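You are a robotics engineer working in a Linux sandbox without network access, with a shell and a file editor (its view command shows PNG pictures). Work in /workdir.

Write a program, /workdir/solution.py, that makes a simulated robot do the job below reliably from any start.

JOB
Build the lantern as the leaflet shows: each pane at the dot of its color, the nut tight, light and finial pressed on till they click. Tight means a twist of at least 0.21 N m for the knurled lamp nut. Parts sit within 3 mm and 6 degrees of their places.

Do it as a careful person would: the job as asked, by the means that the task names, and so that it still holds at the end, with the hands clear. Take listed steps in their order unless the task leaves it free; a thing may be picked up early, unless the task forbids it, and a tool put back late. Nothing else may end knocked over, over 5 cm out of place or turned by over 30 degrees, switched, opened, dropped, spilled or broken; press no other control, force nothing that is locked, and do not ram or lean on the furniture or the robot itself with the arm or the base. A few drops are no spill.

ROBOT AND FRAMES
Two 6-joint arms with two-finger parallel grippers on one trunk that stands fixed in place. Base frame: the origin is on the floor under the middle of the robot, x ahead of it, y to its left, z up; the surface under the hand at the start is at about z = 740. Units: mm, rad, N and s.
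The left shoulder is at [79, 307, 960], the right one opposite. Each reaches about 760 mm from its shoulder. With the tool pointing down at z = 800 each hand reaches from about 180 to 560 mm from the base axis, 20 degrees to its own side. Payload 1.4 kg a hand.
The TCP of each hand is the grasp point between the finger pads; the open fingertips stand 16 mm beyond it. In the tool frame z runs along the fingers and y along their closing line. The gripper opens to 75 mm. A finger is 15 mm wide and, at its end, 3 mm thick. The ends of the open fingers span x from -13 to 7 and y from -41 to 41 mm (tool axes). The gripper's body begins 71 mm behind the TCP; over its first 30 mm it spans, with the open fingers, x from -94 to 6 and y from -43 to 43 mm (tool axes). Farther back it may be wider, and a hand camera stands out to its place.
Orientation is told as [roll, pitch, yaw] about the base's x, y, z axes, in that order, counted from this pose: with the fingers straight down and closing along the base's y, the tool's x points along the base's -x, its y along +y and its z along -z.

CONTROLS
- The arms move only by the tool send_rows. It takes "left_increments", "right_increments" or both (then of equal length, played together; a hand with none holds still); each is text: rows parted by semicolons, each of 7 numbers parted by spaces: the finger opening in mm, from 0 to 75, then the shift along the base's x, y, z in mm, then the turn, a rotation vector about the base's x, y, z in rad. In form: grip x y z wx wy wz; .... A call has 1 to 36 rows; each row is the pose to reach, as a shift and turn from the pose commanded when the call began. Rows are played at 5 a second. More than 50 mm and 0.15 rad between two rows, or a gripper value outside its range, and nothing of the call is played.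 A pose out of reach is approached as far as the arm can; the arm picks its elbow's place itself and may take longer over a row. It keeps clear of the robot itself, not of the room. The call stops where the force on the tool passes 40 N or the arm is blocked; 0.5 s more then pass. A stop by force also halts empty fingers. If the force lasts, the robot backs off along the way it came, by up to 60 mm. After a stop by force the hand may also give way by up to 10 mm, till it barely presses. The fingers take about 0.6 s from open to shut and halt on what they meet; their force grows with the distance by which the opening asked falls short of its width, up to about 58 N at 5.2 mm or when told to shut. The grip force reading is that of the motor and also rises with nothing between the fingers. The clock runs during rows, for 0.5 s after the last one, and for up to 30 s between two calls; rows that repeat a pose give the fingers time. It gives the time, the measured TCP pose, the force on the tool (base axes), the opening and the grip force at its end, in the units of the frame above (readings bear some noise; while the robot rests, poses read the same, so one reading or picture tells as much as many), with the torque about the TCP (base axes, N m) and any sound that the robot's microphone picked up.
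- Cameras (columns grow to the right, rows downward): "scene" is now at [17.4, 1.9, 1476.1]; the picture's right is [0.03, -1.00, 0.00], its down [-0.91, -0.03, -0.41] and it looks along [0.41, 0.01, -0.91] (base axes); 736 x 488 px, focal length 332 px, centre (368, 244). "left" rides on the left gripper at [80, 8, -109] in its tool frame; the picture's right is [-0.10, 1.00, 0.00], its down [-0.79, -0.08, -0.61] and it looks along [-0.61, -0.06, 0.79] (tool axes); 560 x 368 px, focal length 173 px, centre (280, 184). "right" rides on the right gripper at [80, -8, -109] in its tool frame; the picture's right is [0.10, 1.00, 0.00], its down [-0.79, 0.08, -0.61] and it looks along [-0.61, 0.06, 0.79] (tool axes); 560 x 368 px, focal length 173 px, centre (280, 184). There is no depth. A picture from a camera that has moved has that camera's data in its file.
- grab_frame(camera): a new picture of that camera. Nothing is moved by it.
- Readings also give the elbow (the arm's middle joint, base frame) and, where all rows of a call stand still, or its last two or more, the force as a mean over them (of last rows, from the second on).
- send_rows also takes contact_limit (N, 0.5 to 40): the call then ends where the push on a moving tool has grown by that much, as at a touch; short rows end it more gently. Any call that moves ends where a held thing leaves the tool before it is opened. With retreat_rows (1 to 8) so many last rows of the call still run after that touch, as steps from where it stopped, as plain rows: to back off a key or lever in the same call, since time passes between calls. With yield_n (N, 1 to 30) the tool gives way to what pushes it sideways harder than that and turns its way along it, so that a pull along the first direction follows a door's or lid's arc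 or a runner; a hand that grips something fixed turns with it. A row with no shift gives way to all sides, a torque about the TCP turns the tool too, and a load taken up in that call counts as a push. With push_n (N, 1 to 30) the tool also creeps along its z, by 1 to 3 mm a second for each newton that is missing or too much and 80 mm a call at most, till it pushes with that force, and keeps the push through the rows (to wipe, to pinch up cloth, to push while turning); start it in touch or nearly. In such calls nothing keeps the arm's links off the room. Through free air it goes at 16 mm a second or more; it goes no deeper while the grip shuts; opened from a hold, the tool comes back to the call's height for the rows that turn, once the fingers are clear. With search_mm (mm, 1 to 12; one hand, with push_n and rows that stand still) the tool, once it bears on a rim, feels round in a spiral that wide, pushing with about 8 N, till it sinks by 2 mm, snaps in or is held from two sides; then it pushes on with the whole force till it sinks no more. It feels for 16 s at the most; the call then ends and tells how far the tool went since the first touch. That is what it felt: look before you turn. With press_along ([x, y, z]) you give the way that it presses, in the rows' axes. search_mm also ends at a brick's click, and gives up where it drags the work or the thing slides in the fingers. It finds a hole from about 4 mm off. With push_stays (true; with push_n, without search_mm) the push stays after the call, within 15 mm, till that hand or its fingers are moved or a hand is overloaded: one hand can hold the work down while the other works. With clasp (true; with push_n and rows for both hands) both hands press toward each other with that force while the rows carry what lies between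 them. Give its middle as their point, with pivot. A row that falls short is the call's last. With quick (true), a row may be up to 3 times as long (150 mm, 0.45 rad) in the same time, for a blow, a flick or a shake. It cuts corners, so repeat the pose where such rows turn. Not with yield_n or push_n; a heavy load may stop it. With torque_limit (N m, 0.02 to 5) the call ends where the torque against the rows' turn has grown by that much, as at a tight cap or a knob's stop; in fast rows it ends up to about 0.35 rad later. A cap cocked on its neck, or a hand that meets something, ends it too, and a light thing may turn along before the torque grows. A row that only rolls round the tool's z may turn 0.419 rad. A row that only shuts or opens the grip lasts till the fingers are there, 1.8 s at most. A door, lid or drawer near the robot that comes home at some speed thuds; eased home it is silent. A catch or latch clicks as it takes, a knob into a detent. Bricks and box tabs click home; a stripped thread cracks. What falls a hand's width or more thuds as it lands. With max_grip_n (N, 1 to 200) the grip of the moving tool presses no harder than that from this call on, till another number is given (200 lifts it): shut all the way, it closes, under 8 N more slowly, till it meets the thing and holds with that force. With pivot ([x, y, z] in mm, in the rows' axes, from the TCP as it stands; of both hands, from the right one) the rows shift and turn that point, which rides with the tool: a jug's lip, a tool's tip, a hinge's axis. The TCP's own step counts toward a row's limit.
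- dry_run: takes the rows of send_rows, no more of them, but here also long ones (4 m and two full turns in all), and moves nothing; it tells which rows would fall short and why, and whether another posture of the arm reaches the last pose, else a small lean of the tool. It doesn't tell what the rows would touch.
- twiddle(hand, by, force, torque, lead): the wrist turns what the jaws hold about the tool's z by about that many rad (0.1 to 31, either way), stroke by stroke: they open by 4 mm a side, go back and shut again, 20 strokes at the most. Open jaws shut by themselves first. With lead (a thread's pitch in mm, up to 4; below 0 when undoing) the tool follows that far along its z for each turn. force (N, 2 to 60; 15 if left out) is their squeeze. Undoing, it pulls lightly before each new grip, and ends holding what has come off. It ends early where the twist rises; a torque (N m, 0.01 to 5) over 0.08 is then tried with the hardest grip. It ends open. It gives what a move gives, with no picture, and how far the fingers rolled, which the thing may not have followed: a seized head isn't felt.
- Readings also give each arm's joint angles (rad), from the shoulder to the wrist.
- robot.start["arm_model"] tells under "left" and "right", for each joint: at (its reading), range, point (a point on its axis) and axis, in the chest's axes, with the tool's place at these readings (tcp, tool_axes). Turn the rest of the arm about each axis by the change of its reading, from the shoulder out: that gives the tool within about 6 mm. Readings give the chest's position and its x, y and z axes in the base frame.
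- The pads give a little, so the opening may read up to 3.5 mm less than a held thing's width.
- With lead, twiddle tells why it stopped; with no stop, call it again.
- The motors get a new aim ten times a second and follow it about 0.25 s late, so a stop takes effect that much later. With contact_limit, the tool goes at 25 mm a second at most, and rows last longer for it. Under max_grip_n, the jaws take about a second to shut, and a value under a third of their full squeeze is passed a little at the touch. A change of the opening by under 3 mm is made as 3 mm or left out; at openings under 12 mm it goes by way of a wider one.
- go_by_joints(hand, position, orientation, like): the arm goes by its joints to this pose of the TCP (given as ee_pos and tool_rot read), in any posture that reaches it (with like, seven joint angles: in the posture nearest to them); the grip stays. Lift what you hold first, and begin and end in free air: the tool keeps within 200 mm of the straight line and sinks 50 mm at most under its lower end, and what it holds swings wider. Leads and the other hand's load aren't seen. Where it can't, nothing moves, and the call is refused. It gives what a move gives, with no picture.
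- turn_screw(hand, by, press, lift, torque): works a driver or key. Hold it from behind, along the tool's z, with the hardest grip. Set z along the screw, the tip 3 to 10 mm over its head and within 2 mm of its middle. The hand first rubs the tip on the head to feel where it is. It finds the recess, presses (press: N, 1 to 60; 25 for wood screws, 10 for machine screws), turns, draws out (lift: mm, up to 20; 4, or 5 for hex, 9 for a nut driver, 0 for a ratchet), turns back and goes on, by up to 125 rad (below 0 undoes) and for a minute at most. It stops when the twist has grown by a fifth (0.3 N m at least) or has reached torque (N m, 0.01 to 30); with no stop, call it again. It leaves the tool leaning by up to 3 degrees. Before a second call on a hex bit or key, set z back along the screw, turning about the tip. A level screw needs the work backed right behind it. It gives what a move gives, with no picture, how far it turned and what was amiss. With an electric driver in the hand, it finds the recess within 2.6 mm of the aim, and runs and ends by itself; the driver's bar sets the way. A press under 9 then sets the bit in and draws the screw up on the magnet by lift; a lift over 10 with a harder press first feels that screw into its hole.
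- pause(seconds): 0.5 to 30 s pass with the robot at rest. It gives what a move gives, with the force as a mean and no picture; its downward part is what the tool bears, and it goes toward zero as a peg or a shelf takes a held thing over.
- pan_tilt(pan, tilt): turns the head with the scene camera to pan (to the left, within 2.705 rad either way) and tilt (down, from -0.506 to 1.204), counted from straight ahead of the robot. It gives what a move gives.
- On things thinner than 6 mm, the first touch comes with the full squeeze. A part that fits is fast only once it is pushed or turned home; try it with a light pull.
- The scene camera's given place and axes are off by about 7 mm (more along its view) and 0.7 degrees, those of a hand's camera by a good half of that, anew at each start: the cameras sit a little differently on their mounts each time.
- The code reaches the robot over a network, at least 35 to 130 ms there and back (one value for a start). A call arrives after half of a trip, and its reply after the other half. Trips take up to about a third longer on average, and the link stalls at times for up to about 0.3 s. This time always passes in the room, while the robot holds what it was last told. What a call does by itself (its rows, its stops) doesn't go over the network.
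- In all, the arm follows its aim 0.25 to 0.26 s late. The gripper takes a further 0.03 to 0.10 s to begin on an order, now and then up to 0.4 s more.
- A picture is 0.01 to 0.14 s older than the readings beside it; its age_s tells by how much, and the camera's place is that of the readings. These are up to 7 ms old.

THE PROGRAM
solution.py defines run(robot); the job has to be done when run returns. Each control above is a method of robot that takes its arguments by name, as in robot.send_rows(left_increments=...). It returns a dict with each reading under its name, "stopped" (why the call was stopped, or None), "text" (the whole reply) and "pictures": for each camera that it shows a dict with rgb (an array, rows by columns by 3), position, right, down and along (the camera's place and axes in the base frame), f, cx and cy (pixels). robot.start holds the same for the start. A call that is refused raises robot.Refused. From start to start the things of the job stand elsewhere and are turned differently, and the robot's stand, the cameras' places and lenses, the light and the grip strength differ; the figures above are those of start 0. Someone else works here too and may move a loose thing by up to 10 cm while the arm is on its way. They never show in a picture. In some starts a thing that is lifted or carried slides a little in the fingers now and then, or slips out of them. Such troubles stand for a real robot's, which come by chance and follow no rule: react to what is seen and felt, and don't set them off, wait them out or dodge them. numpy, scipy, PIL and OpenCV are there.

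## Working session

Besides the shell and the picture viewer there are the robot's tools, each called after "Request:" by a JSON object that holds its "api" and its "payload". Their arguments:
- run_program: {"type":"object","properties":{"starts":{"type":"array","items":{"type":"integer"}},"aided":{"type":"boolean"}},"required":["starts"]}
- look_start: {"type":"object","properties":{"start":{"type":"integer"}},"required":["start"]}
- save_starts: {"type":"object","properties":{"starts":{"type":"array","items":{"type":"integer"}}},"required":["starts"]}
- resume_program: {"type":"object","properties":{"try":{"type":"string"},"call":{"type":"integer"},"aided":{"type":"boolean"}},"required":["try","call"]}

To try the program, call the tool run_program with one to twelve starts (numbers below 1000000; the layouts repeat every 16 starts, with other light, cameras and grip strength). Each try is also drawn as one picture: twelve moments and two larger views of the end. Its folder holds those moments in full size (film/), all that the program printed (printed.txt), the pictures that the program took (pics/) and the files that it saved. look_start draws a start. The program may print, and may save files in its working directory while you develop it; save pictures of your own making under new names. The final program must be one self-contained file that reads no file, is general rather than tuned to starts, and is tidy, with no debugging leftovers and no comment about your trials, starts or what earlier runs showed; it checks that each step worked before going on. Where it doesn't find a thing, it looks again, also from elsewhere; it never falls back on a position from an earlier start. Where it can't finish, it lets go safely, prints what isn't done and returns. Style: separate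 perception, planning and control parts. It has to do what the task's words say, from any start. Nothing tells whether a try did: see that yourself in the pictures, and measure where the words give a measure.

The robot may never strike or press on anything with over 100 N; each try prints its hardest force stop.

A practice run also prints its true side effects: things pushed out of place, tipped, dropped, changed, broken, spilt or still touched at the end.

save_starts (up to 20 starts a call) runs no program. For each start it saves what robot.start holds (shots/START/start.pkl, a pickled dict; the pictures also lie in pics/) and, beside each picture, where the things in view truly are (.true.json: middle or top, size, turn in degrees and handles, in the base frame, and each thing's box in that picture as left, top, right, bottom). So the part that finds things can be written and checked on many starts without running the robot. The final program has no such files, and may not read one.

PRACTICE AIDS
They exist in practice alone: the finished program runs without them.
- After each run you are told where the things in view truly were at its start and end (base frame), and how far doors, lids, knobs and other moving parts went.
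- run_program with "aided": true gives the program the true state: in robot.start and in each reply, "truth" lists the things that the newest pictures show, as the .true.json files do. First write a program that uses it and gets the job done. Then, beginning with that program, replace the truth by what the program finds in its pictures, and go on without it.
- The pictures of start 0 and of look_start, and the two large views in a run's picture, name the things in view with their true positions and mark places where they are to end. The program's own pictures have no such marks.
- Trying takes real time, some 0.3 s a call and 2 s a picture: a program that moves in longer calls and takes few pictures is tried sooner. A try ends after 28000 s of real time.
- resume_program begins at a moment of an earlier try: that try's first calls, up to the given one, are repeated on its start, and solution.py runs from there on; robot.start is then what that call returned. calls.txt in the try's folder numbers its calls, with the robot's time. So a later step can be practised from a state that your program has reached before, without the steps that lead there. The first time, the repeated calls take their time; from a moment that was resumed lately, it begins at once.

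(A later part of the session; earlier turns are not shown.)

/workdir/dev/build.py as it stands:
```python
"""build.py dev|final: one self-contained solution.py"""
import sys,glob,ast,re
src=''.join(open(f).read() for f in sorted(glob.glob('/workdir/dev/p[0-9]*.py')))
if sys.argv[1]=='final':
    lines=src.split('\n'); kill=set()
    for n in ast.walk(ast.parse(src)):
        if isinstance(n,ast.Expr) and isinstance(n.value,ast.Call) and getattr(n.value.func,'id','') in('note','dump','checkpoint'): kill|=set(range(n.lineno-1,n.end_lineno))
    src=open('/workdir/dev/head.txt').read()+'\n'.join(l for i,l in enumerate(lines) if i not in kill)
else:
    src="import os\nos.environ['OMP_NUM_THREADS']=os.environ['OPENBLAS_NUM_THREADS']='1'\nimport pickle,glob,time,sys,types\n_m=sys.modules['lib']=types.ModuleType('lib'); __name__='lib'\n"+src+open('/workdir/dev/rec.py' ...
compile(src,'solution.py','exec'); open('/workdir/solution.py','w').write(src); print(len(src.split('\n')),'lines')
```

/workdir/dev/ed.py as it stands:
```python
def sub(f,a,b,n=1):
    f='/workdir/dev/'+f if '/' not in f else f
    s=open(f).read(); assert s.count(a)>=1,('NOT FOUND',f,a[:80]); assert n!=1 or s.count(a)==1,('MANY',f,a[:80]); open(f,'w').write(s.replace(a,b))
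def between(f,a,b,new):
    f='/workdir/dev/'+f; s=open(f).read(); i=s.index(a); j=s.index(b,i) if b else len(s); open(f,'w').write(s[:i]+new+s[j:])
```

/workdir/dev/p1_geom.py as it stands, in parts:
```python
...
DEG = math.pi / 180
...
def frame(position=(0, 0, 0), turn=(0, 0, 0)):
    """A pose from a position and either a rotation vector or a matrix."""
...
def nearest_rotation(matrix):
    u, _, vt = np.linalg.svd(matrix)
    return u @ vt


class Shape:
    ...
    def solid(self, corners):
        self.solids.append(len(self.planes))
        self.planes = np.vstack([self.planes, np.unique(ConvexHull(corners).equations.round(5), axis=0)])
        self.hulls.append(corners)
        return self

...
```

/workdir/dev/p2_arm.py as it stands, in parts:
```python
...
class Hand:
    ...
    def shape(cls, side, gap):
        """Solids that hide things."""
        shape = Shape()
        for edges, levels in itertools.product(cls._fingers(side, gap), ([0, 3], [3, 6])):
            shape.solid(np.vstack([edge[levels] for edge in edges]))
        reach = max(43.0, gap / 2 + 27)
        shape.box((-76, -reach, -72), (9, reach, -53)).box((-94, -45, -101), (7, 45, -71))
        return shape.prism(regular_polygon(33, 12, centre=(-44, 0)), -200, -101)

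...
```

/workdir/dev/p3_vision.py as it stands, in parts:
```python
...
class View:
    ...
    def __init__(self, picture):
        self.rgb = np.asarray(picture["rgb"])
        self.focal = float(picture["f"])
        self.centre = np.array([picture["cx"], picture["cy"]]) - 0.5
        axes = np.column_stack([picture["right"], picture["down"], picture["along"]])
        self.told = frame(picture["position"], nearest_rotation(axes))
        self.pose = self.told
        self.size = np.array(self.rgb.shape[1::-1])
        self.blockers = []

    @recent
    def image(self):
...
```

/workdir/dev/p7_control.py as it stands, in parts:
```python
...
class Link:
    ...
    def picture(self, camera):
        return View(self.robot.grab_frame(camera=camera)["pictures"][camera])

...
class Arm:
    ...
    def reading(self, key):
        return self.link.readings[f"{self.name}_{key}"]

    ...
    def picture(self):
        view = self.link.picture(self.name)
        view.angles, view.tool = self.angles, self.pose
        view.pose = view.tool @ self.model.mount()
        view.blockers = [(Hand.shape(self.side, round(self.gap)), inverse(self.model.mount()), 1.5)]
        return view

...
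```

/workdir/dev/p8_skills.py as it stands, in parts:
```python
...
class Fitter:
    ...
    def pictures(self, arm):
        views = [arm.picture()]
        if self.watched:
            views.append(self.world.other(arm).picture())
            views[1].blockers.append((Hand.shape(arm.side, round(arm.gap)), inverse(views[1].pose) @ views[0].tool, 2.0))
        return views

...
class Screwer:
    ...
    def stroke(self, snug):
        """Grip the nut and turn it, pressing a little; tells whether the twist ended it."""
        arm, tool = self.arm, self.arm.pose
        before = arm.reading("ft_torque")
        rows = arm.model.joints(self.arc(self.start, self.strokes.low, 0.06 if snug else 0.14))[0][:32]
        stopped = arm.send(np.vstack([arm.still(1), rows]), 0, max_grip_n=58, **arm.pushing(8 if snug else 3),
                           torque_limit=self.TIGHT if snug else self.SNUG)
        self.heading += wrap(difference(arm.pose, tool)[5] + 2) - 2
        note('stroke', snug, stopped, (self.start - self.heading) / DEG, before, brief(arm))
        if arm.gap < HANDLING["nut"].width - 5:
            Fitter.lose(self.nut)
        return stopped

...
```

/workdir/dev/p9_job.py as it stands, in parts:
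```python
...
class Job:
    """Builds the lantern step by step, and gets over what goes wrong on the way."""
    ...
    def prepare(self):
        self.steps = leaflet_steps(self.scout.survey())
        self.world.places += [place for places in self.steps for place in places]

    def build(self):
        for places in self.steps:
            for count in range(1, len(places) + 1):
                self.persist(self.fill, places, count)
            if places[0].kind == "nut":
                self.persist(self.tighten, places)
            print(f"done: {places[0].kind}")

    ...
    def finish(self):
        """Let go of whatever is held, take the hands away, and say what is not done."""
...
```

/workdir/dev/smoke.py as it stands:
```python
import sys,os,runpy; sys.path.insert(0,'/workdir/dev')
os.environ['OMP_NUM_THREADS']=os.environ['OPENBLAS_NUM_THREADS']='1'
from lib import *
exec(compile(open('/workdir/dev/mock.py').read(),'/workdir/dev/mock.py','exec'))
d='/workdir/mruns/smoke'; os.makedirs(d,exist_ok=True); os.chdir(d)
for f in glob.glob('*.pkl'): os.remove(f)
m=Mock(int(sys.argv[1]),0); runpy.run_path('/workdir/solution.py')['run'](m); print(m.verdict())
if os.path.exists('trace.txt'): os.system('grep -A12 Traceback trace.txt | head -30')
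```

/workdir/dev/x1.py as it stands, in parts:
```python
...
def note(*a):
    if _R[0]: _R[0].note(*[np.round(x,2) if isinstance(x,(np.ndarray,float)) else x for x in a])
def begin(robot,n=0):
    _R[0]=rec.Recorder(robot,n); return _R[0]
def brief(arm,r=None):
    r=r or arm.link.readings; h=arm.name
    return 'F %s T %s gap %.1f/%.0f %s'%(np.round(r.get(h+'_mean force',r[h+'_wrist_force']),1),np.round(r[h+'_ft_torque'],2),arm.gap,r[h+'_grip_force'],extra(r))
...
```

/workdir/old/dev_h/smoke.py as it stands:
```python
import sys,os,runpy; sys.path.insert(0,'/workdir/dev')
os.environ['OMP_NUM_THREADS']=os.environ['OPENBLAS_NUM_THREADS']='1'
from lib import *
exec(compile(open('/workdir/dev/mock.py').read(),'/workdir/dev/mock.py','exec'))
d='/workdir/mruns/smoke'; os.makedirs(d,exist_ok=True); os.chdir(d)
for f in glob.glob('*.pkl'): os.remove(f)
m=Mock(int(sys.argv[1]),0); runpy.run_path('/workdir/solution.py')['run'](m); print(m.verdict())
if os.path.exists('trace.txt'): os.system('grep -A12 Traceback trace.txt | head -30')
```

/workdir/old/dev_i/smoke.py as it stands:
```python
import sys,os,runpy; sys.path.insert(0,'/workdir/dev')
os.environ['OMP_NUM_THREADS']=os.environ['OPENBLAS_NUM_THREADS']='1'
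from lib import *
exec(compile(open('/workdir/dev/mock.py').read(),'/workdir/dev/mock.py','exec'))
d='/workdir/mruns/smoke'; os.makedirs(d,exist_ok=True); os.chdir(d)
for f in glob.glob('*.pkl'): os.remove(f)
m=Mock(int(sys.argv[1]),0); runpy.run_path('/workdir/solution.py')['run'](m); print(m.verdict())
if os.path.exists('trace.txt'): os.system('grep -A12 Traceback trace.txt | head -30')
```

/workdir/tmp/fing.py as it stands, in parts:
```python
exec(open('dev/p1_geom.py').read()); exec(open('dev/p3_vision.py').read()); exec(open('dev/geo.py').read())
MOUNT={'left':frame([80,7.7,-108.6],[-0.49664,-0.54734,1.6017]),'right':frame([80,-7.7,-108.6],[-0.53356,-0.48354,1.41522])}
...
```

```bash
cd /workdir; PYTHONPATH=dev python - <<'E'
from ed import *
f='p2_arm.py'
sub(f,"""        reach = max(43.0, gap / 2 + 27)
""","""        for way in (-1, 1):
            shape.solid(np.array([(x, way * (gap / 2 + out), z) for x, z in (*cls.HEEL, (-50, -53)) for out in (1, 11)]))
        reach = max(43.0, gap / 2 + 27)
""")
f='p3_vision.py'
sub(f,"""        self.told = frame(picture["position"], nearest_rotation(axes))
        self.pose = self.told
""","""        self.pose = frame(picture["position"], nearest_rotation(axes))
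""")
sub(f,"""        self.blockers = []
""","""        self.blockers = []
        self.angles = self.tool = None
""")
f='p8_skills.py'
sub(f,"""        before = arm.reading("ft_torque")
""","")
sub(f,"/ DEG, before, brief(arm))","/ DEG, brief(arm))")
E
grep -n "told" dev/*.py | grep -v "^dev/p5b" | head -5
cat > dev/devrun.py <<'E'
def run(robot):
    robot=begin(robot); job=Job(robot)
    try: job.prepare(); job.build()
    except Exception: note(traceback.format_exc())
    job.finish(); note('END',job.link.readings.get('clock'))
E
cat > dev/head.txt <<'E'
"""Builds the lantern: light, tube, six posts, six panes, roof, cap, nut, bead and finial, in the leaflet's order.

Perception fits models of the parts to the edges in the pictures. It finds the kit on the table, calibrates
both arms on the base, pairs each pane with the dot of its colour, and measures how a held part stands to its place.
Planning chooses the hand, the grip, the viewpoints and free routes, and regrips where one grip will not do.
Control lines each part up while the other hand's camera watches, lowers it gently, and checks that it is home.
After a trouble the hand draws back, what got lost is looked for, and the step is tried again.
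"""

E
python dev/build.py dev; time python dev/smoke.py 11
```

```text
dev/geo.py:63:                a=A[c]; v.angles=a['model'].linkage.joints(v.told@inverse(a['told_mount']))[0]; v.tool=a['model'].tool(v.angles); v.pose=v.tool@a['model'].mount()
dev/mock.py:62:        s.head=View(st['pictures']['scene']).told; s.pan,s.tilt=st['head pan, tilt']; s.head0=(s.head,s.pan,s.tilt); s.head_err=np.r_[rng.normal(size=3)*(3,3,6),rng.normal(size=3)*0.007]
dev/mock.py:70:        if c=='scene': told=s.head; true=nudged(told,s.head_err); f,w,h=s.st['pictures']['scene']['f'],736,488
dev/mock.py:72:            a=s.arms[c]; told=a.read@Calibration.MOUNTS[a.side]; true=s.tool(a)@a.model.mount(); f,w,h=173.,560,368
dev/mock.py:75:        return dict(rgb=rgb,position=told[:3,3],right=told[:3,0],down=told[:3,1],along=told[:3,2],f=f,cx=w/2,cy=h/2)
2748 lines
Traceback (most recent call last):
  File "/workdir/dev/smoke.py", line 7, in <module>
    m=Mock(int(sys.argv[1]),0); runpy.run_path('/workdir/solution.py')['run'](m); print(m.verdict())
  File "/workdir/dev/mock.py", line 62, in __init__
    s.head=View(st['pictures']['scene']).told; s.pan,s.tilt=st['head pan, tilt']; s.head0=(s.head,s.pan,s.tilt); s.head_err=np.r_[rng.normal(size=3)*(3,3,6),rng.normal(size=3)*0.007]
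           ^^^^^^^^^^^^^^^^^^^^^^^^^^^^^^^^^^
AttributeError: 'View' object has no attribute 'told'

real	0m0.498s
user	0m0.434s
sys	0m0.057s
```

```bash
cd /workdir; sed -i "s/View(st\['pictures'\]\['scene'\]).told/View(st['pictures']['scene']).pose/" dev/mock.py; (python dev/smoke.py 11 | tail -3 & python dev/smoke.py 0 | tail -3; wait)
```

```text
done: finial
the lantern is built
missing [] tq 0.31 clock 961 cpu 100 calls 502 pics 208 problems 1 ['collision left -1.2 thing 0 [367.   9. 883.]']
done: finial
the lantern is built
missing [] tq 0.31 clock 1042 cpu 107 calls 543 pics 222 problems 0 []
```

Request:
{"api": "run_program", "payload": {"starts": [101,102,103,104,105,106,107,108,109,110,111,112]}}

```text
start 101: the program ran to its end; ended at 1193 s after 662 calls; force stops 0; side effects: none; picture: runs/039_start101/film.png
truly, at the start (base frame, mm): diffuser tube middle [574.0, -101.0, 770.0], turned -59.0 degrees; lantern post middle [541.0, 192.0, 807.0], turned -88.0 degrees; lantern post middle [543.0, 144.0, 807.0], turned -88.0 degrees; lantern post middle [545.0, 96.0, 807.0], turned -88.0 degrees; lantern post middle [588.0, 194.0, 807.0], turned -88.0 degrees; lantern post middle [590.0, 146.0, 807.0], turned -88.0 degrees; lantern post middle [592.0, 98.0, 807.0], turned -88.0 degrees; red resin pane middle [520.0, -265.0, 793.0], turned 4.0 degrees; orange resin pane middle [514.0, -163.0, 793.0], turned 4.0 degrees; yellow resin pane middle [525.0, -333.0, 793.0], turned 4.0 degrees; green resin pane middle [518.0, -231.0, 793.0], turned 4.0 degrees; blue resin pane middle [523.0, -299.0, 793.0], turned 4.0 degrees; purple resin pane middle [516.0, -197.0, 793.0], turned 4.0 degrees; lantern roof middle [342.0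, 292.0, 751.0], turned 21.0 degrees; roof cap middle [282.0, -360.0, 745.0], turned -90.0 degrees; resin bead middle [291.0, -141.0, 749.0], turned -10.0 degrees
truly, at the end (base frame, mm): lantern post middle [476.0, -23.0, 807.0], turned -150.0 degrees; lantern post middle [417.0, -57.0, 807.0], turned -90.0 degrees; lantern post middle [358.0, 44.0, 807.0], turned -90.0 degrees; lantern post middle [476.0, 44.0, 807.0], turned -90.0 degrees; lantern post middle [358.0, -24.0, 807.0], turned -30.0 degrees; lantern post middle [416.0, 78.0, 807.0], turned -150.0 degrees; red resin pane middle [446.0, -41.0, 811.0], turned 30.0 degrees; yellow resin pane middle [446.0, 61.0, 811.0], turned 150.0 degrees; green resin pane middle [387.0, 60.0, 811.0], turned 30.0 degrees; blue resin pane middle [358.0, 10.0, 811.0], turned 90.0 degrees; purple resin pane middle [387.0, -41.0, 811.0], turned -29.0 degrees; lantern roof middle [417.0, 10.0, 871.0], turned -30.0 degrees; roof cap middle [417.0, 10.0, 887.0], turned 0.0 degrees; resin bead middle [417.0, 11.0, 912.0], turned -7.0 degrees; knurled lamp nut middle [417.0, 10.0, 897.0], turned -38.0 degrees; brass finial middle [417.0, 10.0, 937.0], turned -128.0 degrees
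done: light
done: tube
done: post
done: pane
done: roof
done: cap
done: nut
done: bead
done: finial
the lantern is built

start 102: the program ran to its end; ended at 1182 s after 660 calls; force stops 0; side effects: none; picture: runs/039_start102/film.png
truly, at the start (base frame, mm): diffuser tube middle [270.0, -396.0, 770.0], turned -165.0 degrees; lantern post middle [473.0, 252.0, 807.0], turned -54.0 degrees; lantern post middle [501.0, 213.0, 807.0], turned -54.0 degrees; lantern post middle [529.0, 174.0, 807.0], turned -54.0 degrees; lantern post middle [512.0, 280.0, 807.0], turned -54.0 degrees; lantern post middle [540.0, 241.0, 807.0], turned -54.0 degrees; lantern post middle [568.0, 202.0, 807.0], turned -54.0 degrees; red resin pane middle [519.0, -269.0, 793.0], turned -3.0 degrees; orange resin pane middle [525.0, -167.0, 793.0], turned -3.0 degrees; yellow resin pane middle [515.0, -337.0, 793.0], turned -3.0 degrees; green resin pane middle [521.0, -235.0, 793.0], turned -3.0 degrees; blue resin pane middle [517.0, -303.0, 793.0], turned -3.0 degrees; purple resin pane middle [523.0, -201.0, 793.0], turned -3.0 degrees; lantern roof middle [308.0, 264.0, 751.0], turned -111.0 degrees; roof cap middle [250.0, -14.0, 745.0], turned -58.0 degrees; resin bead middle [283.0, -77.0, 749.0], turned -164.0 degrees
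truly, at the end (base frame, mm): lantern post middle [357.0, -24.0, 807.0], turned -30.0 degrees; lantern post middle [475.0, -23.0, 807.0], turned -30.0 degrees; lantern post middle [416.0, -58.0, 807.0], turned -90.0 degrees; lantern post middle [416.0, 79.0, 807.0], turned -30.0 degrees; lantern post middle [357.0, 44.0, 807.0], turned -90.0 degrees; red resin pane middle [445.0, -41.0, 811.0], turned 30.0 degrees; blue resin pane middle [358.0, 10.0, 811.0], turned 90.0 degrees; purple resin pane middle [387.0, -41.0, 811.0], turned -29.0 degrees; lantern roof middle [416.0, 11.0, 871.0], turned -90.0 degrees; roof cap middle [416.0, 11.0, 887.0], turned -74.0 degrees; resin bead middle [416.0, 11.0, 912.0], turned 140.0 degrees; knurled lamp nut middle [416.0, 11.0, 897.0], turned 26.0 degrees; brass finial middle [416.0, 11.0, 937.0], turned -123.0 degrees; center cap middle [316.0, 599.0, 761.0], turned -90.0 degrees; minute hand middle [346.0, 635.0, 759.0], turned -90.0 degrees; hour hand middle [336.0, 673.0, 759.0], turned -90.0 degrees
done: light
done: tube
done: post
done: pane
done: roof
done: cap
done: nut
done: bead
done: finial
the lantern is built

start 103: the program ran to its end; ended at 1272 s after 675 calls; force stops 0; side effects: none; picture: runs/039_start103/film.png
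truly, at the start (base frame, mm): diffuser tube middle [276.0, -320.0, 770.0], turned -83.0 degrees; lantern post middle [510.0, 283.0, 807.0], turned -83.0 degrees; lantern post middle [516.0, 236.0, 807.0], turned -83.0 degrees; lantern post middle [522.0, 188.0, 807.0], turned -83.0 degrees; lantern post middle [558.0, 289.0, 807.0], turned -83.0 degrees; lantern post middle [564.0, 242.0, 807.0], turned -83.0 degrees; lantern post middle [569.0, 194.0, 807.0], turned -83.0 degrees; red resin pane middle [468.0, -262.0, 793.0], turned 3.0 degrees; orange resin pane middle [462.0, -160.0, 793.0], turned 3.0 degrees; yellow resin pane middle [472.0, -330.0, 793.0], turned 3.0 degrees; green resin pane middle [466.0, -228.0, 793.0], turned 3.0 degrees; blue resin pane middle [470.0, -296.0, 793.0], turned 3.0 degrees; purple resin pane middle [464.0, -194.0, 793.0], turned 3.0 degrees; lantern roof middle [351.0, 284.0, 751.0], turned -29.0 degrees; roof cap middle [576.0, -291.0, 745.0], turned -161.0 degrees; resin bead middle [226.0, -19.0, 749.0], turned -107.0 degrees
truly, at the end (base frame, mm): lantern post middle [475.0, -23.0, 807.0], turned -150.0 degrees; lantern post middle [357.0, 44.0, 807.0], turned -89.0 degrees; lantern post middle [417.0, -58.0, 807.0], turned -90.0 degrees; lantern post middle [357.0, -24.0, 807.0], turned -150.0 degrees; lantern post middle [416.0, 79.0, 807.0], turned -150.0 degrees; red resin pane middle [446.0, -40.0, 811.0], turned 30.0 degrees; green resin pane middle [387.0, 61.0, 811.0], turned 30.0 degrees; blue resin pane middle [358.0, 10.0, 811.0], turned 90.0 degrees; purple resin pane middle [387.0, -41.0, 811.0], turned -30.0 degrees; lantern roof middle [416.0, 11.0, 871.0], turned -90.0 degrees; roof cap middle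 [416.0, 11.0, 887.0], turned -117.0 degrees; resin bead middle [416.0, 10.0, 912.0], turned -160.0 degrees; knurled lamp nut middle [416.0, 11.0, 897.0], turned -24.0 degrees; brass finial middle [416.0, 11.0, 937.0], turned -4.0 degrees; minute hand middle [346.0, 635.0, 759.0], turned -90.0 degrees; hour hand middle [336.0, 673.0, 759.0], turned -90.0 degrees
done: light
done: tube
done: post
done: pane
done: roof
done: cap
trouble: the nut is not where it was
done: nut
done: bead
trouble: the finial has missed its place
trouble: there is no free way for the right arm
done: finial
the lantern is built

start 104: the program ran to its end; ended at 1449 s after 820 calls; force stops 0; side effects: none; picture: runs/039_start104/film.png
truly, at the start (base frame, mm): diffuser tube middle [262.0, -131.0, 770.0], turned -43.0 degrees; lantern post middle [524.0, 339.0, 807.0], turned -103.0 degrees; lantern post middle [513.0, 292.0, 807.0], turned -103.0 degrees; lantern post middle [502.0, 245.0, 807.0], turned -103.0 degrees; lantern post middle [571.0, 328.0, 807.0], turned -103.0 degrees; lantern post middle [560.0, 281.0, 807.0], turned -103.0 degrees; lantern post middle [549.0, 234.0, 807.0], turned -103.0 degrees; red resin pane middle [441.0, -237.0, 793.0], turned 2.0 degrees; orange resin pane middle [438.0, -135.0, 793.0], turned 2.0 degrees; yellow resin pane middle [443.0, -305.0, 793.0], turned 2.0 degrees; green resin pane middle [440.0, -203.0, 793.0], turned 2.0 degrees; blue resin pane middle [442.0, -271.0, 793.0], turned 2.0 degrees; purple resin pane middle [439.0, -169.0, 793.0], turned 2.0 degrees; lantern roof middle [331.0, 303.0, 751.0], turned -128.0 degrees; roof cap middle [627.0, -200.0, 745.0], turned -39.0 degrees; resin bead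 middle [292.0, 124.0, 749.0], turned 146.0 degrees
truly, at the end (base frame, mm): lantern post middle [358.0, 94.0, 807.0], turned -90.0 degrees; lantern post middle [475.0, 25.0, 807.0], turned -150.0 degrees; lantern post middle [358.0, 26.0, 807.0], turned -151.0 degrees; lantern post middle [416.0, -9.0, 807.0], turned -90.0 degrees; red resin pane middle [446.0, 8.0, 811.0], turned 29.0 degrees; blue resin pane middle [359.0, 59.0, 811.0], turned 90.0 degrees; purple resin pane middle [387.0, 8.0, 811.0], turned -30.0 degrees; lantern roof middle [417.0, 59.0, 871.0], turned 149.0 degrees; roof cap middle [417.0, 59.0, 887.0], turned 6.0 degrees; resin bead middle [416.0, 59.0, 912.0], turned -161.0 degrees; knurled lamp nut middle [417.0, 59.0, 897.0], turned 76.0 degrees; brass finial middle [417.0, 59.0, 937.0], turned 157.0 degrees; center cap middle [316.0, 649.0, 761.0], turned -90.0 degrees; pane holder middle [441.0, -220.0, 752.0], turned -88.0 degrees; minute hand middle [346.0, 685.0, 759.0], turned -90.0 degrees; post holder middle [539.0, 287.0, 752.0], turned -103.0 degrees
done: light
done: tube
done: post
done: pane
done: roof
done: cap
done: nut
done: bead
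done: finial
the lantern is built

start 105: the program ran to its end; ended at 1312 s after 693 calls; force stops 0; side effects: none; picture: runs/039_start105/film.png
truly, at the start (base frame, mm): diffuser tube middle [600.0, -141.0, 770.0], turned -160.0 degrees; lantern post middle [480.0, 268.0, 807.0], turned -105.0 degrees; lantern post middle [468.0, 222.0, 807.0], turned -105.0 degrees; lantern post middle [455.0, 175.0, 807.0], turned -105.0 degrees; lantern post middle [526.0, 256.0, 807.0], turned -105.0 degrees; lantern post middle [514.0, 210.0, 807.0], turned -105.0 degrees; lantern post middle [502.0, 163.0, 807.0], turned -105.0 degrees; red resin pane middle [495.0, -302.0, 793.0], turned 0.0 degrees; orange resin pane middle [495.0, -200.0, 793.0], turned 0.0 degrees; yellow resin pane middle [495.0, -370.0, 793.0], turned 0.0 degrees; green resin pane middle [495.0, -268.0, 793.0], turned 0.0 degrees; blue resin pane middle [495.0, -336.0, 793.0], turned 0.0 degrees; purple resin pane middle [495.0, -234.0, 793.0], turned 0.0 degrees; lantern roof middle [317.0, 225.0, 751.0], turned -81.0 degrees; roof cap middle [402.0, -215.0, 745.0], turned 62.0 degrees; resin bead middle [341.0, -221.0, 749.0], turned 55.0 degrees
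truly, at the end (base frame, mm): lantern post middle [359.0, -5.0, 807.0], turned -91.0 degrees; lantern post middle [416.0, -108.0, 807.0], turned -91.0 degrees; lantern post middle [476.0, -74.0, 807.0], turned -151.0 degrees; lantern post middle [358.0, -73.0, 807.0], turned -151.0 degrees; lantern post middle [418.0, 29.0, 807.0], turned -151.0 degrees; green resin pane middle [388.0, 11.0, 811.0], turned 29.0 degrees; blue resin pane middle [359.0, -39.0, 811.0], turned 89.0 degrees; purple resin pane middle [387.0, -91.0, 811.0], turned -31.0 degrees; lantern roof middle [417.0, -40.0, 871.0], turned -91.0 degrees; roof cap middle [417.0, -40.0, 887.0], turned 107.0 degrees; resin bead middle [417.0, -40.0, 912.0], turned 88.0 degrees; knurled lamp nut middle [417.0, -39.0, 897.0], turned 2.0 degrees; brass finial middle [417.0, -39.0, 937.0], turned -160.0 degrees; center cap middle [316.0, 549.0, 761.0], turned -90.0 degrees; minute hand middle [346.0, 585.0, 759.0], turned -90.0 degrees; hour hand middle [336.0, 623.0, 759.0], turned -90.0 degrees
done: light
done: tube
done: post
done: pane
done: roof
done: cap
done: nut
done: bead
trouble: the finial has missed its place
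done: finial
the lantern is built

start 106: the program ran to its end; ended at 1637 s after 858 calls; force stops 0; side effects: none; picture: runs/039_start106/film.png
truly, at the start (base frame, mm): diffuser tube middle [200.0, -137.0, 770.0], turned 112.0 degrees; lantern post middle [473.0, 183.0, 807.0], turned -115.0 degrees; lantern post middle [452.0, 140.0, 807.0], turned -115.0 degrees; lantern post middle [432.0, 96.0, 807.0], turned -115.0 degrees; lantern post middle [516.0, 163.0, 807.0], turned -115.0 degrees; lantern post middle [496.0, 119.0, 807.0], turned -115.0 degrees; lantern post middle [475.0, 76.0, 807.0], turned -115.0 degrees; red resin pane middle [504.0, -329.0, 793.0], turned 12.0 degrees; orange resin pane middle [482.0, -229.0, 793.0], turned 12.0 degrees; yellow resin pane middle [518.0, -396.0, 793.0], turned 12.0 degrees; green resin pane middle [497.0, -296.0, 793.0], turned 12.0 degrees; blue resin pane middle [511.0, -362.0, 793.0], turned 12.0 degrees; purple resin pane middle [489.0, -263.0, 793.0], turned 12.0 degrees; lantern roof middle [301.0, 263.0, 751.0], turned -86.0 degrees; roof cap middle [188.0, -348.0, 745.0], turned 111.0 degrees; resin bead middle [276.0, -436.0, 749.0], turned 15.0 degrees
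truly, at the end (base frame, mm): lantern post middle [297.0, -54.0, 807.0], turned 147.0 degrees; lantern post middle [351.0, -159.0, 807.0], turned -92.0 degrees; lantern post middle [357.0, -23.0, 807.0], turned -152.0 degrees; lantern post middle [294.0, -122.0, 807.0], turned -152.0 degrees; lantern post middle [411.0, -128.0, 807.0], turned -153.0 degrees; red resin pane middle [381.0, -143.0, 811.0], turned 27.0 degrees; green resin pane middle [327.0, -39.0, 811.0], turned 27.0 degrees; blue resin pane middle [295.0, -88.0, 811.0], turned 87.0 degrees; purple resin pane middle [322.0, -141.0, 811.0], turned -32.0 degrees; lantern roof middle [354.0, -91.0, 871.0], turned 147.0 degrees; roof cap middle [354.0, -91.0, 887.0], turned -102.0 degrees; resin bead middle [354.0, -91.0, 912.0], turned 112.0 degrees; knurled lamp nut middle [354.0, -91.0, 897.0], turned -21.0 degrees; brass finial middle [354.0, -91.0, 937.0], turned -80.0 degrees; minute hand middle [296.0, 535.0, 759.0], turned -90.0 degrees; hour hand middle [286.0, 573.0, 759.0], turned -90.0 degrees
done: light
done: tube
done: post
done: pane
done: roof
done: cap
done: nut
done: bead
trouble: the finial has missed its place
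trouble: the finial has missed its place
trouble: the finial has missed its place
trouble: the base is not where it was
trouble: the finial has missed its place
done: finial
the lantern is built

start 107: the program ran to its end; ended at 1230 s after 671 calls; force stops 0; side effects: none; picture: runs/039_start107/film.png
truly, at the start (base frame, mm): diffuser tube middle [296.0, 39.0, 770.0], turned -24.0 degrees; lantern post middle [491.0, 360.0, 807.0], turned -77.0 degrees; lantern post middle [501.0, 313.0, 807.0], turned -77.0 degrees; lantern post middle [512.0, 266.0, 807.0], turned -77.0 degrees; lantern post middle [537.0, 370.0, 807.0], turned -77.0 degrees; lantern post middle [548.0, 323.0, 807.0], turned -77.0 degrees; lantern post middle [559.0, 277.0, 807.0], turned -77.0 degrees; red resin pane middle [526.0, -182.0, 793.0], turned 9.0 degrees; orange resin pane middle [511.0, -81.0, 793.0], turned 9.0 degrees; yellow resin pane middle [536.0, -249.0, 793.0], turned 9.0 degrees; green resin pane middle [521.0, -148.0, 793.0], turned 9.0 degrees; blue resin pane middle [531.0, -215.0, 793.0], turned 9.0 degrees; purple resin pane middle [516.0, -114.0, 793.0], turned 9.0 degrees; lantern roof middle [330.0, 353.0, 751.0], turned 20.0 degrees; roof cap middle [646.0, -122.0, 745.0], turned 47.0 degrees; resin bead middle [301.0, 180.0, 749.0], turned -14.0 degrees
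truly, at the end (base frame, mm): lantern post middle [526.0, 78.0, 807.0], turned -150.0 degrees; lantern post middle [467.0, 180.0, 807.0], turned -150.0 degrees; lantern post middle [467.0, 43.0, 807.0], turned -91.0 degrees; lantern post middle [526.0, 146.0, 807.0], turned -90.0 degrees; lantern post middle [408.0, 146.0, 807.0], turned -90.0 degrees; lantern post middle [408.0, 77.0, 807.0], turned -150.0 degrees; red resin pane middle [498.0, 60.0, 811.0], turned 30.0 degrees; yellow resin pane middle [497.0, 162.0, 811.0], turned 150.0 degrees; green resin pane middle [439.0, 162.0, 811.0], turned 30.0 degrees; blue resin pane middle [409.0, 111.0, 811.0], turned 90.0 degrees; purple resin pane middle [438.0, 60.0, 811.0], turned 150.0 degrees; lantern roof middle [467.0, 111.0, 871.0], turned -30.0 degrees; roof cap middle [467.0, 112.0, 887.0], turned 93.0 degrees; resin bead middle [468.0, 112.0, 912.0], turned -10.0 degrees; knurled lamp nut middle [467.0, 111.0, 897.0], turned 50.0 degrees; brass finial middle [467.0, 111.0, 937.0], turned -71.0 degrees
done: light
done: tube
done: post
done: pane
done: roof
done: cap
done: nut
done: bead
done: finial
the lantern is built

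start 108: the program ran to its end; ended at 1126 s after 598 calls; force stops 0; side effects: none; picture: runs/039_start108/film.png
truly, at the start (base frame, mm): diffuser tube middle [387.0, -487.0, 770.0], turned -168.0 degrees; lantern post middle [541.0, 204.0, 807.0], turned -116.0 degrees; lantern post middle [519.0, 160.0, 807.0], turned -116.0 degrees; lantern post middle [498.0, 117.0, 807.0], turned -116.0 degrees; lantern post middle [584.0, 182.0, 807.0], turned -116.0 degrees; lantern post middle [562.0, 139.0, 807.0], turned -116.0 degrees; lantern post middle [541.0, 96.0, 807.0], turned -116.0 degrees; red resin pane middle [477.0, -393.0, 793.0], turned -11.0 degrees; orange resin pane middle [495.0, -292.0, 793.0], turned -11.0 degrees; yellow resin pane middle [464.0, -459.0, 793.0], turned -11.0 degrees; green resin pane middle [483.0, -359.0, 793.0], turned -11.0 degrees; blue resin pane middle [470.0, -426.0, 793.0], turned -11.0 degrees; purple resin pane middle [489.0, -326.0, 793.0], turned -11.0 degrees; lantern roof middle [341.0, 223.0, 751.0], turned -34.0 degrees; roof cap middle [344.0, -400.0, 745.0], turned 139.0 degrees; resin bead middle [655.0, -337.0, 749.0], turned 133.0 degrees
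truly, at the end (base frame, mm): lantern post middle [357.0, -58.0, 807.0], turned -90.0 degrees; lantern post middle [416.0, -160.0, 807.0], turned -90.0 degrees; lantern post middle [416.0, -24.0, 807.0], turned -150.0 degrees; lantern post middle [357.0, -126.0, 807.0], turned -150.0 degrees; lantern post middle [475.0, -126.0, 807.0], turned -150.0 degrees; green resin pane middle [386.0, -41.0, 811.0], turned 30.0 degrees; blue resin pane middle [357.0, -92.0, 811.0], turned 91.0 degrees; purple resin pane middle [387.0, -143.0, 811.0], turned -30.0 degrees; lantern roof middle [415.0, -92.0, 871.0], turned -90.0 degrees; roof cap middle [416.0, -92.0, 887.0], turned -146.0 degrees; resin bead middle [416.0, -92.0, 912.0], turned 177.0 degrees; knurled lamp nut middle [416.0, -92.0, 897.0], turned 24.0 degrees; brass finial middle [416.0, -92.0, 937.0], turned -90.0 degrees; minute hand middle [346.0, 535.0, 759.0], turned -90.0 degrees; hour hand middle [336.0, 573.0, 759.0], turned -90.0 degrees; peg board middle [342.0, 585.0, 749.0], turned -90.0 degrees
done: light
done: tube
done: post
done: pane
done: roof
done: cap
done: nut
done: bead
done: finial
the lantern is built

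start 109: the program ran to its end; ended at 1136 s after 586 calls; force stops 0; side effects: none; picture: runs/039_start109/film.png
truly, at the start (base frame, mm): diffuser tube middle [556.0, -291.0, 770.0], turned -149.0 degrees; lantern post middle [457.0, 369.0, 807.0], turned -118.0 degrees; lantern post middle [434.0, 326.0, 807.0], turned -118.0 degrees; lantern post middle [412.0, 284.0, 807.0], turned -118.0 degrees; lantern post middle [499.0, 346.0, 807.0], turned -118.0 degrees; lantern post middle [477.0, 304.0, 807.0], turned -118.0 degrees; lantern post middle [454.0, 261.0, 807.0], turned -118.0 degrees; red resin pane middle [459.0, -138.0, 793.0], turned -13.0 degrees; orange resin pane middle [483.0, -39.0, 793.0], turned -13.0 degrees; yellow resin pane middle [443.0, -204.0, 793.0], turned -13.0 degrees; green resin pane middle [467.0, -105.0, 793.0], turned -13.0 degrees; blue resin pane middle [451.0, -171.0, 793.0], turned -13.0 degrees; purple resin pane middle [475.0, -72.0, 793.0], turned -13.0 degrees; lantern roof middle [259.0, 399.0, 751.0], turned -1.0 degrees; roof cap middle [319.0, -49.0, 745.0], turned -177.0 degrees; resin bead middle [288.0, -154.0, 749.0], turned -56.0 degrees
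truly, at the end (base frame, mm): lantern post middle [309.0, 77.0, 807.0], turned -150.0 degrees; lantern post middle [368.0, 43.0, 807.0], turned -90.0 degrees; lantern post middle [367.0, 180.0, 807.0], turned -150.0 degrees; lantern post middle [308.0, 145.0, 807.0], turned 150.0 degrees; blue resin pane middle [309.0, 111.0, 811.0], turned 90.0 degrees; purple resin pane middle [338.0, 60.0, 811.0], turned -30.0 degrees; lantern roof middle [367.0, 111.0, 871.0], turned -90.0 degrees; roof cap middle [368.0, 111.0, 887.0], turned -163.0 degrees; resin bead middle [368.0, 112.0, 912.0], turned -7.0 degrees; knurled lamp nut middle [367.0, 111.0, 897.0], turned -7.0 degrees; brass finial middle [367.0, 111.0, 937.0], turned -128.0 degrees; post holder middle [459.0, 315.0, 752.0], turned -118.0 degrees; center cap middle [266.0, 699.0, 761.0], turned -90.0 degrees; lantern base middle [367.0, 111.0, 836.0], turned -90.0 degrees; minute hand middle [296.0, 735.0, 759.0], turned -90.0 degrees; pane holder middle [463.0, -122.0, 752.0], turned -103.0 degrees
done: light
done: tube
done: post
done: pane
done: roof
done: cap
done: nut
trouble: the bead is not where it was
done: bead
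done: finial
the lantern is built

start 110: the program ran to its end; ended at 1332 s after 680 calls; force stops 0; side effects: none; picture: runs/039_start110/film.png
truly, at the start (base frame, mm): diffuser tube middle [232.0, -269.0, 770.0], turned 32.0 degrees; lantern post middle [496.0, 345.0, 807.0], turned -97.0 degrees; lantern post middle [490.0, 297.0, 807.0], turned -97.0 degrees; lantern post middle [484.0, 249.0, 807.0], turned -97.0 degrees; lantern post middle [544.0, 339.0, 807.0], turned -97.0 degrees; lantern post middle [538.0, 291.0, 807.0], turned -97.0 degrees; lantern post middle [532.0, 243.0, 807.0], turned -97.0 degrees; red resin pane middle [538.0, -188.0, 793.0], turned -10.0 degrees; orange resin pane middle [556.0, -87.0, 793.0], turned -10.0 degrees; yellow resin pane middle [526.0, -255.0, 793.0], turned -10.0 degrees; green resin pane middle [544.0, -154.0, 793.0], turned -10.0 degrees; blue resin pane middle [532.0, -221.0, 793.0], turned -10.0 degrees; purple resin pane middle [550.0, -121.0, 793.0], turned -10.0 degrees; lantern roof middle [335.0, 391.0, 751.0], turned -15.0 degrees; roof cap middle [317.0, -363.0, 745.0], turned -87.0 degrees; resin bead middle [242.0, 204.0, 749.0], turned -29.0 degrees
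truly, at the end (base frame, mm): lantern post middle [418.0, 127.0, 807.0], turned -149.0 degrees; lantern post middle [479.0, 26.0, 807.0], turned -149.0 degrees; lantern post middle [359.0, 91.0, 807.0], turned -89.0 degrees; lantern post middle [361.0, 23.0, 807.0], turned -149.0 degrees; lantern post middle [420.0, -9.0, 807.0], turned -89.0 degrees; red resin pane middle [450.0, 9.0, 811.0], turned 31.0 degrees; blue resin pane middle [360.0, 57.0, 811.0], turned 92.0 degrees; purple resin pane middle [391.0, 7.0, 811.0], turned -29.0 degrees; lantern roof middle [418.0, 59.0, 871.0], turned -89.0 degrees; roof cap middle [419.0, 59.0, 887.0], turned -10.0 degrees; resin bead middle [419.0, 59.0, 912.0], turned 21.0 degrees; knurled lamp nut middle [419.0, 59.0, 897.0], turned -99.0 degrees; brass finial middle [419.0, 59.0, 937.0], turned -74.0 degrees; post holder middle [517.0, 293.0, 752.0], turned -97.0 degrees
done: light
done: tube
done: post
done: pane
done: roof
done: cap
done: nut
done: bead
trouble: the finial has missed its place
trouble: the finial has missed its place
done: finial
the lantern is built

start 111: the program ran to its end; ended at 1213 s after 624 calls; force stops 0; side effects: glow finial is still touched; picture: runs/039_start111/film.png
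truly, at the start (base frame, mm): diffuser tube middle [608.0, -266.0, 770.0], turned 54.0 degrees; lantern post middle [472.0, 250.0, 807.0], turned -91.0 degrees; lantern post middle [471.0, 202.0, 807.0], turned -91.0 degrees; lantern post middle [470.0, 154.0, 807.0], turned -91.0 degrees; lantern post middle [520.0, 249.0, 807.0], turned -91.0 degrees; lantern post middle [519.0, 201.0, 807.0], turned -91.0 degrees; lantern post middle [518.0, 153.0, 807.0], turned -91.0 degrees; red resin pane middle [495.0, -302.0, 793.0], turned 0.0 degrees; orange resin pane middle [495.0, -200.0, 793.0], turned 0.0 degrees; green resin pane middle [495.0, -268.0, 793.0], turned 0.0 degrees; blue resin pane middle [495.0, -336.0, 793.0], turned 0.0 degrees; purple resin pane middle [495.0, -234.0, 793.0], turned 0.0 degrees; lantern roof middle [315.0, 186.0, 751.0], turned -134.0 degrees; roof cap middle [262.0, -329.0, 745.0], turned -134.0 degrees; resin bead middle [234.0, -67.0, 749.0], turned 173.0 degrees; lantern light middle [394.0, -233.0, 751.0], turned -77.0 degrees
truly, at the end (base frame, mm): lantern post middle [356.0, -6.0, 807.0], turned -90.0 degrees; lantern post middle [474.0, -75.0, 807.0], turned -30.0 degrees; lantern post middle [356.0, -74.0, 807.0], turned -150.0 degrees; lantern post middle [415.0, 28.0, 807.0], turned -149.0 degrees; lantern post middle [415.0, -109.0, 807.0], turned -90.0 degrees; green resin pane middle [386.0, 10.0, 811.0], turned 30.0 degrees; blue resin pane middle [357.0, -41.0, 811.0], turned 90.0 degrees; purple resin pane middle [386.0, -92.0, 811.0], turned -30.0 degrees; lantern roof middle [415.0, -40.0, 871.0], turned -151.0 degrees; roof cap middle [414.0, -41.0, 887.0], turned -147.0 degrees; resin bead middle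 [415.0, -41.0, 912.0], turned -129.0 degrees; knurled lamp nut middle [415.0, -40.0, 897.0], turned 50.0 degrees; brass finial middle [249.0, -402.0, 1020.0], turned -5.0 degrees; center cap middle [316.0, 549.0, 761.0], turned -90.0 degrees; minute hand middle [346.0, 585.0, 759.0], turned -90.0 degrees; hour hand middle [336.0, 623.0, 759.0], turned -90.0 degrees
done: light
done: tube
done: post
done: pane
done: roof
done: cap
done: nut
done: bead
trouble: the finial has shifted in the hand
trouble: there is no free way for the right arm
trouble: there is no free way for the right arm
trouble: there is no free way for the right arm
trouble: there is no free way for the right arm
trouble: there is no free way for the right arm
trouble: there is no free way for the right arm
trouble: an arm fell short of its aim
not done: finial

start 112: the program ran to its end; ended at 1359 s after 727 calls; force stops 0; side effects: none; picture: runs/039_start112/film.png
truly, at the start (base frame, mm): diffuser tube middle [516.0, -374.0, 770.0], turned 14.0 degrees; lantern post middle [415.0, 251.0, 807.0], turned -75.0 degrees; lantern post middle [427.0, 204.0, 807.0], turned -75.0 degrees; lantern post middle [439.0, 158.0, 807.0], turned -75.0 degrees; lantern post middle [461.0, 263.0, 807.0], turned -75.0 degrees; lantern post middle [473.0, 217.0, 807.0], turned -75.0 degrees; lantern post middle [486.0, 170.0, 807.0], turned -75.0 degrees; red resin pane middle [437.0, -234.0, 793.0], turned 12.0 degrees; orange resin pane middle [416.0, -134.0, 793.0], turned 12.0 degrees; yellow resin pane middle [452.0, -300.0, 793.0], turned 12.0 degrees; green resin pane middle [430.0, -200.0, 793.0], turned 12.0 degrees; blue resin pane middle [445.0, -267.0, 793.0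], turned 12.0 degrees; purple resin pane middle [423.0, -167.0, 793.0], turned 12.0 degrees; lantern roof middle [257.0, 257.0, 751.0], turned -31.0 degrees; roof cap middle [239.0, -102.0, 745.0], turned -145.0 degrees; resin bead middle [402.0, -376.0, 749.0], turned -157.0 degrees
truly, at the end (base frame, mm): lantern post middle [368.0, -57.0, 807.0], turned -90.0 degrees; lantern post middle [309.0, -24.0, 807.0], turned -150.0 degrees; lantern post middle [426.0, -23.0, 807.0], turned -150.0 degrees; lantern post middle [367.0, 79.0, 807.0], turned -150.0 degrees; lantern post middle [308.0, 45.0, 807.0], turned -90.0 degrees; red resin pane middle [397.0, -40.0, 811.0], turned 30.0 degrees; green resin pane middle [338.0, 62.0, 811.0], turned 31.0 degrees; blue resin pane middle [308.0, 11.0, 811.0], turned 90.0 degrees; purple resin pane middle [339.0, -41.0, 811.0], turned -29.0 degrees; lantern roof middle [368.0, 11.0, 871.0], turned -29.0 degrees; roof cap middle [368.0, 11.0, 887.0], turned 171.0 degrees; resin bead middle [367.0, 11.0, 912.0], turned -99.0 degrees; knurled lamp nut middle [367.0, 11.0, 897.0], turned 123.0 degrees; brass finial middle [367.0, 11.0, 937.0], turned -155.0 degrees; center cap middle [266.0, 599.0, 761.0], turned -90.0 degrees; minute hand middle [296.0, 635.0, 759.0], turned -90.0 degrees
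done: light
done: tube
done: post
done: pane
done: roof
done: cap
done: nut
done: bead
trouble: the finial has missed its place
done: finial
the lantern is built
```

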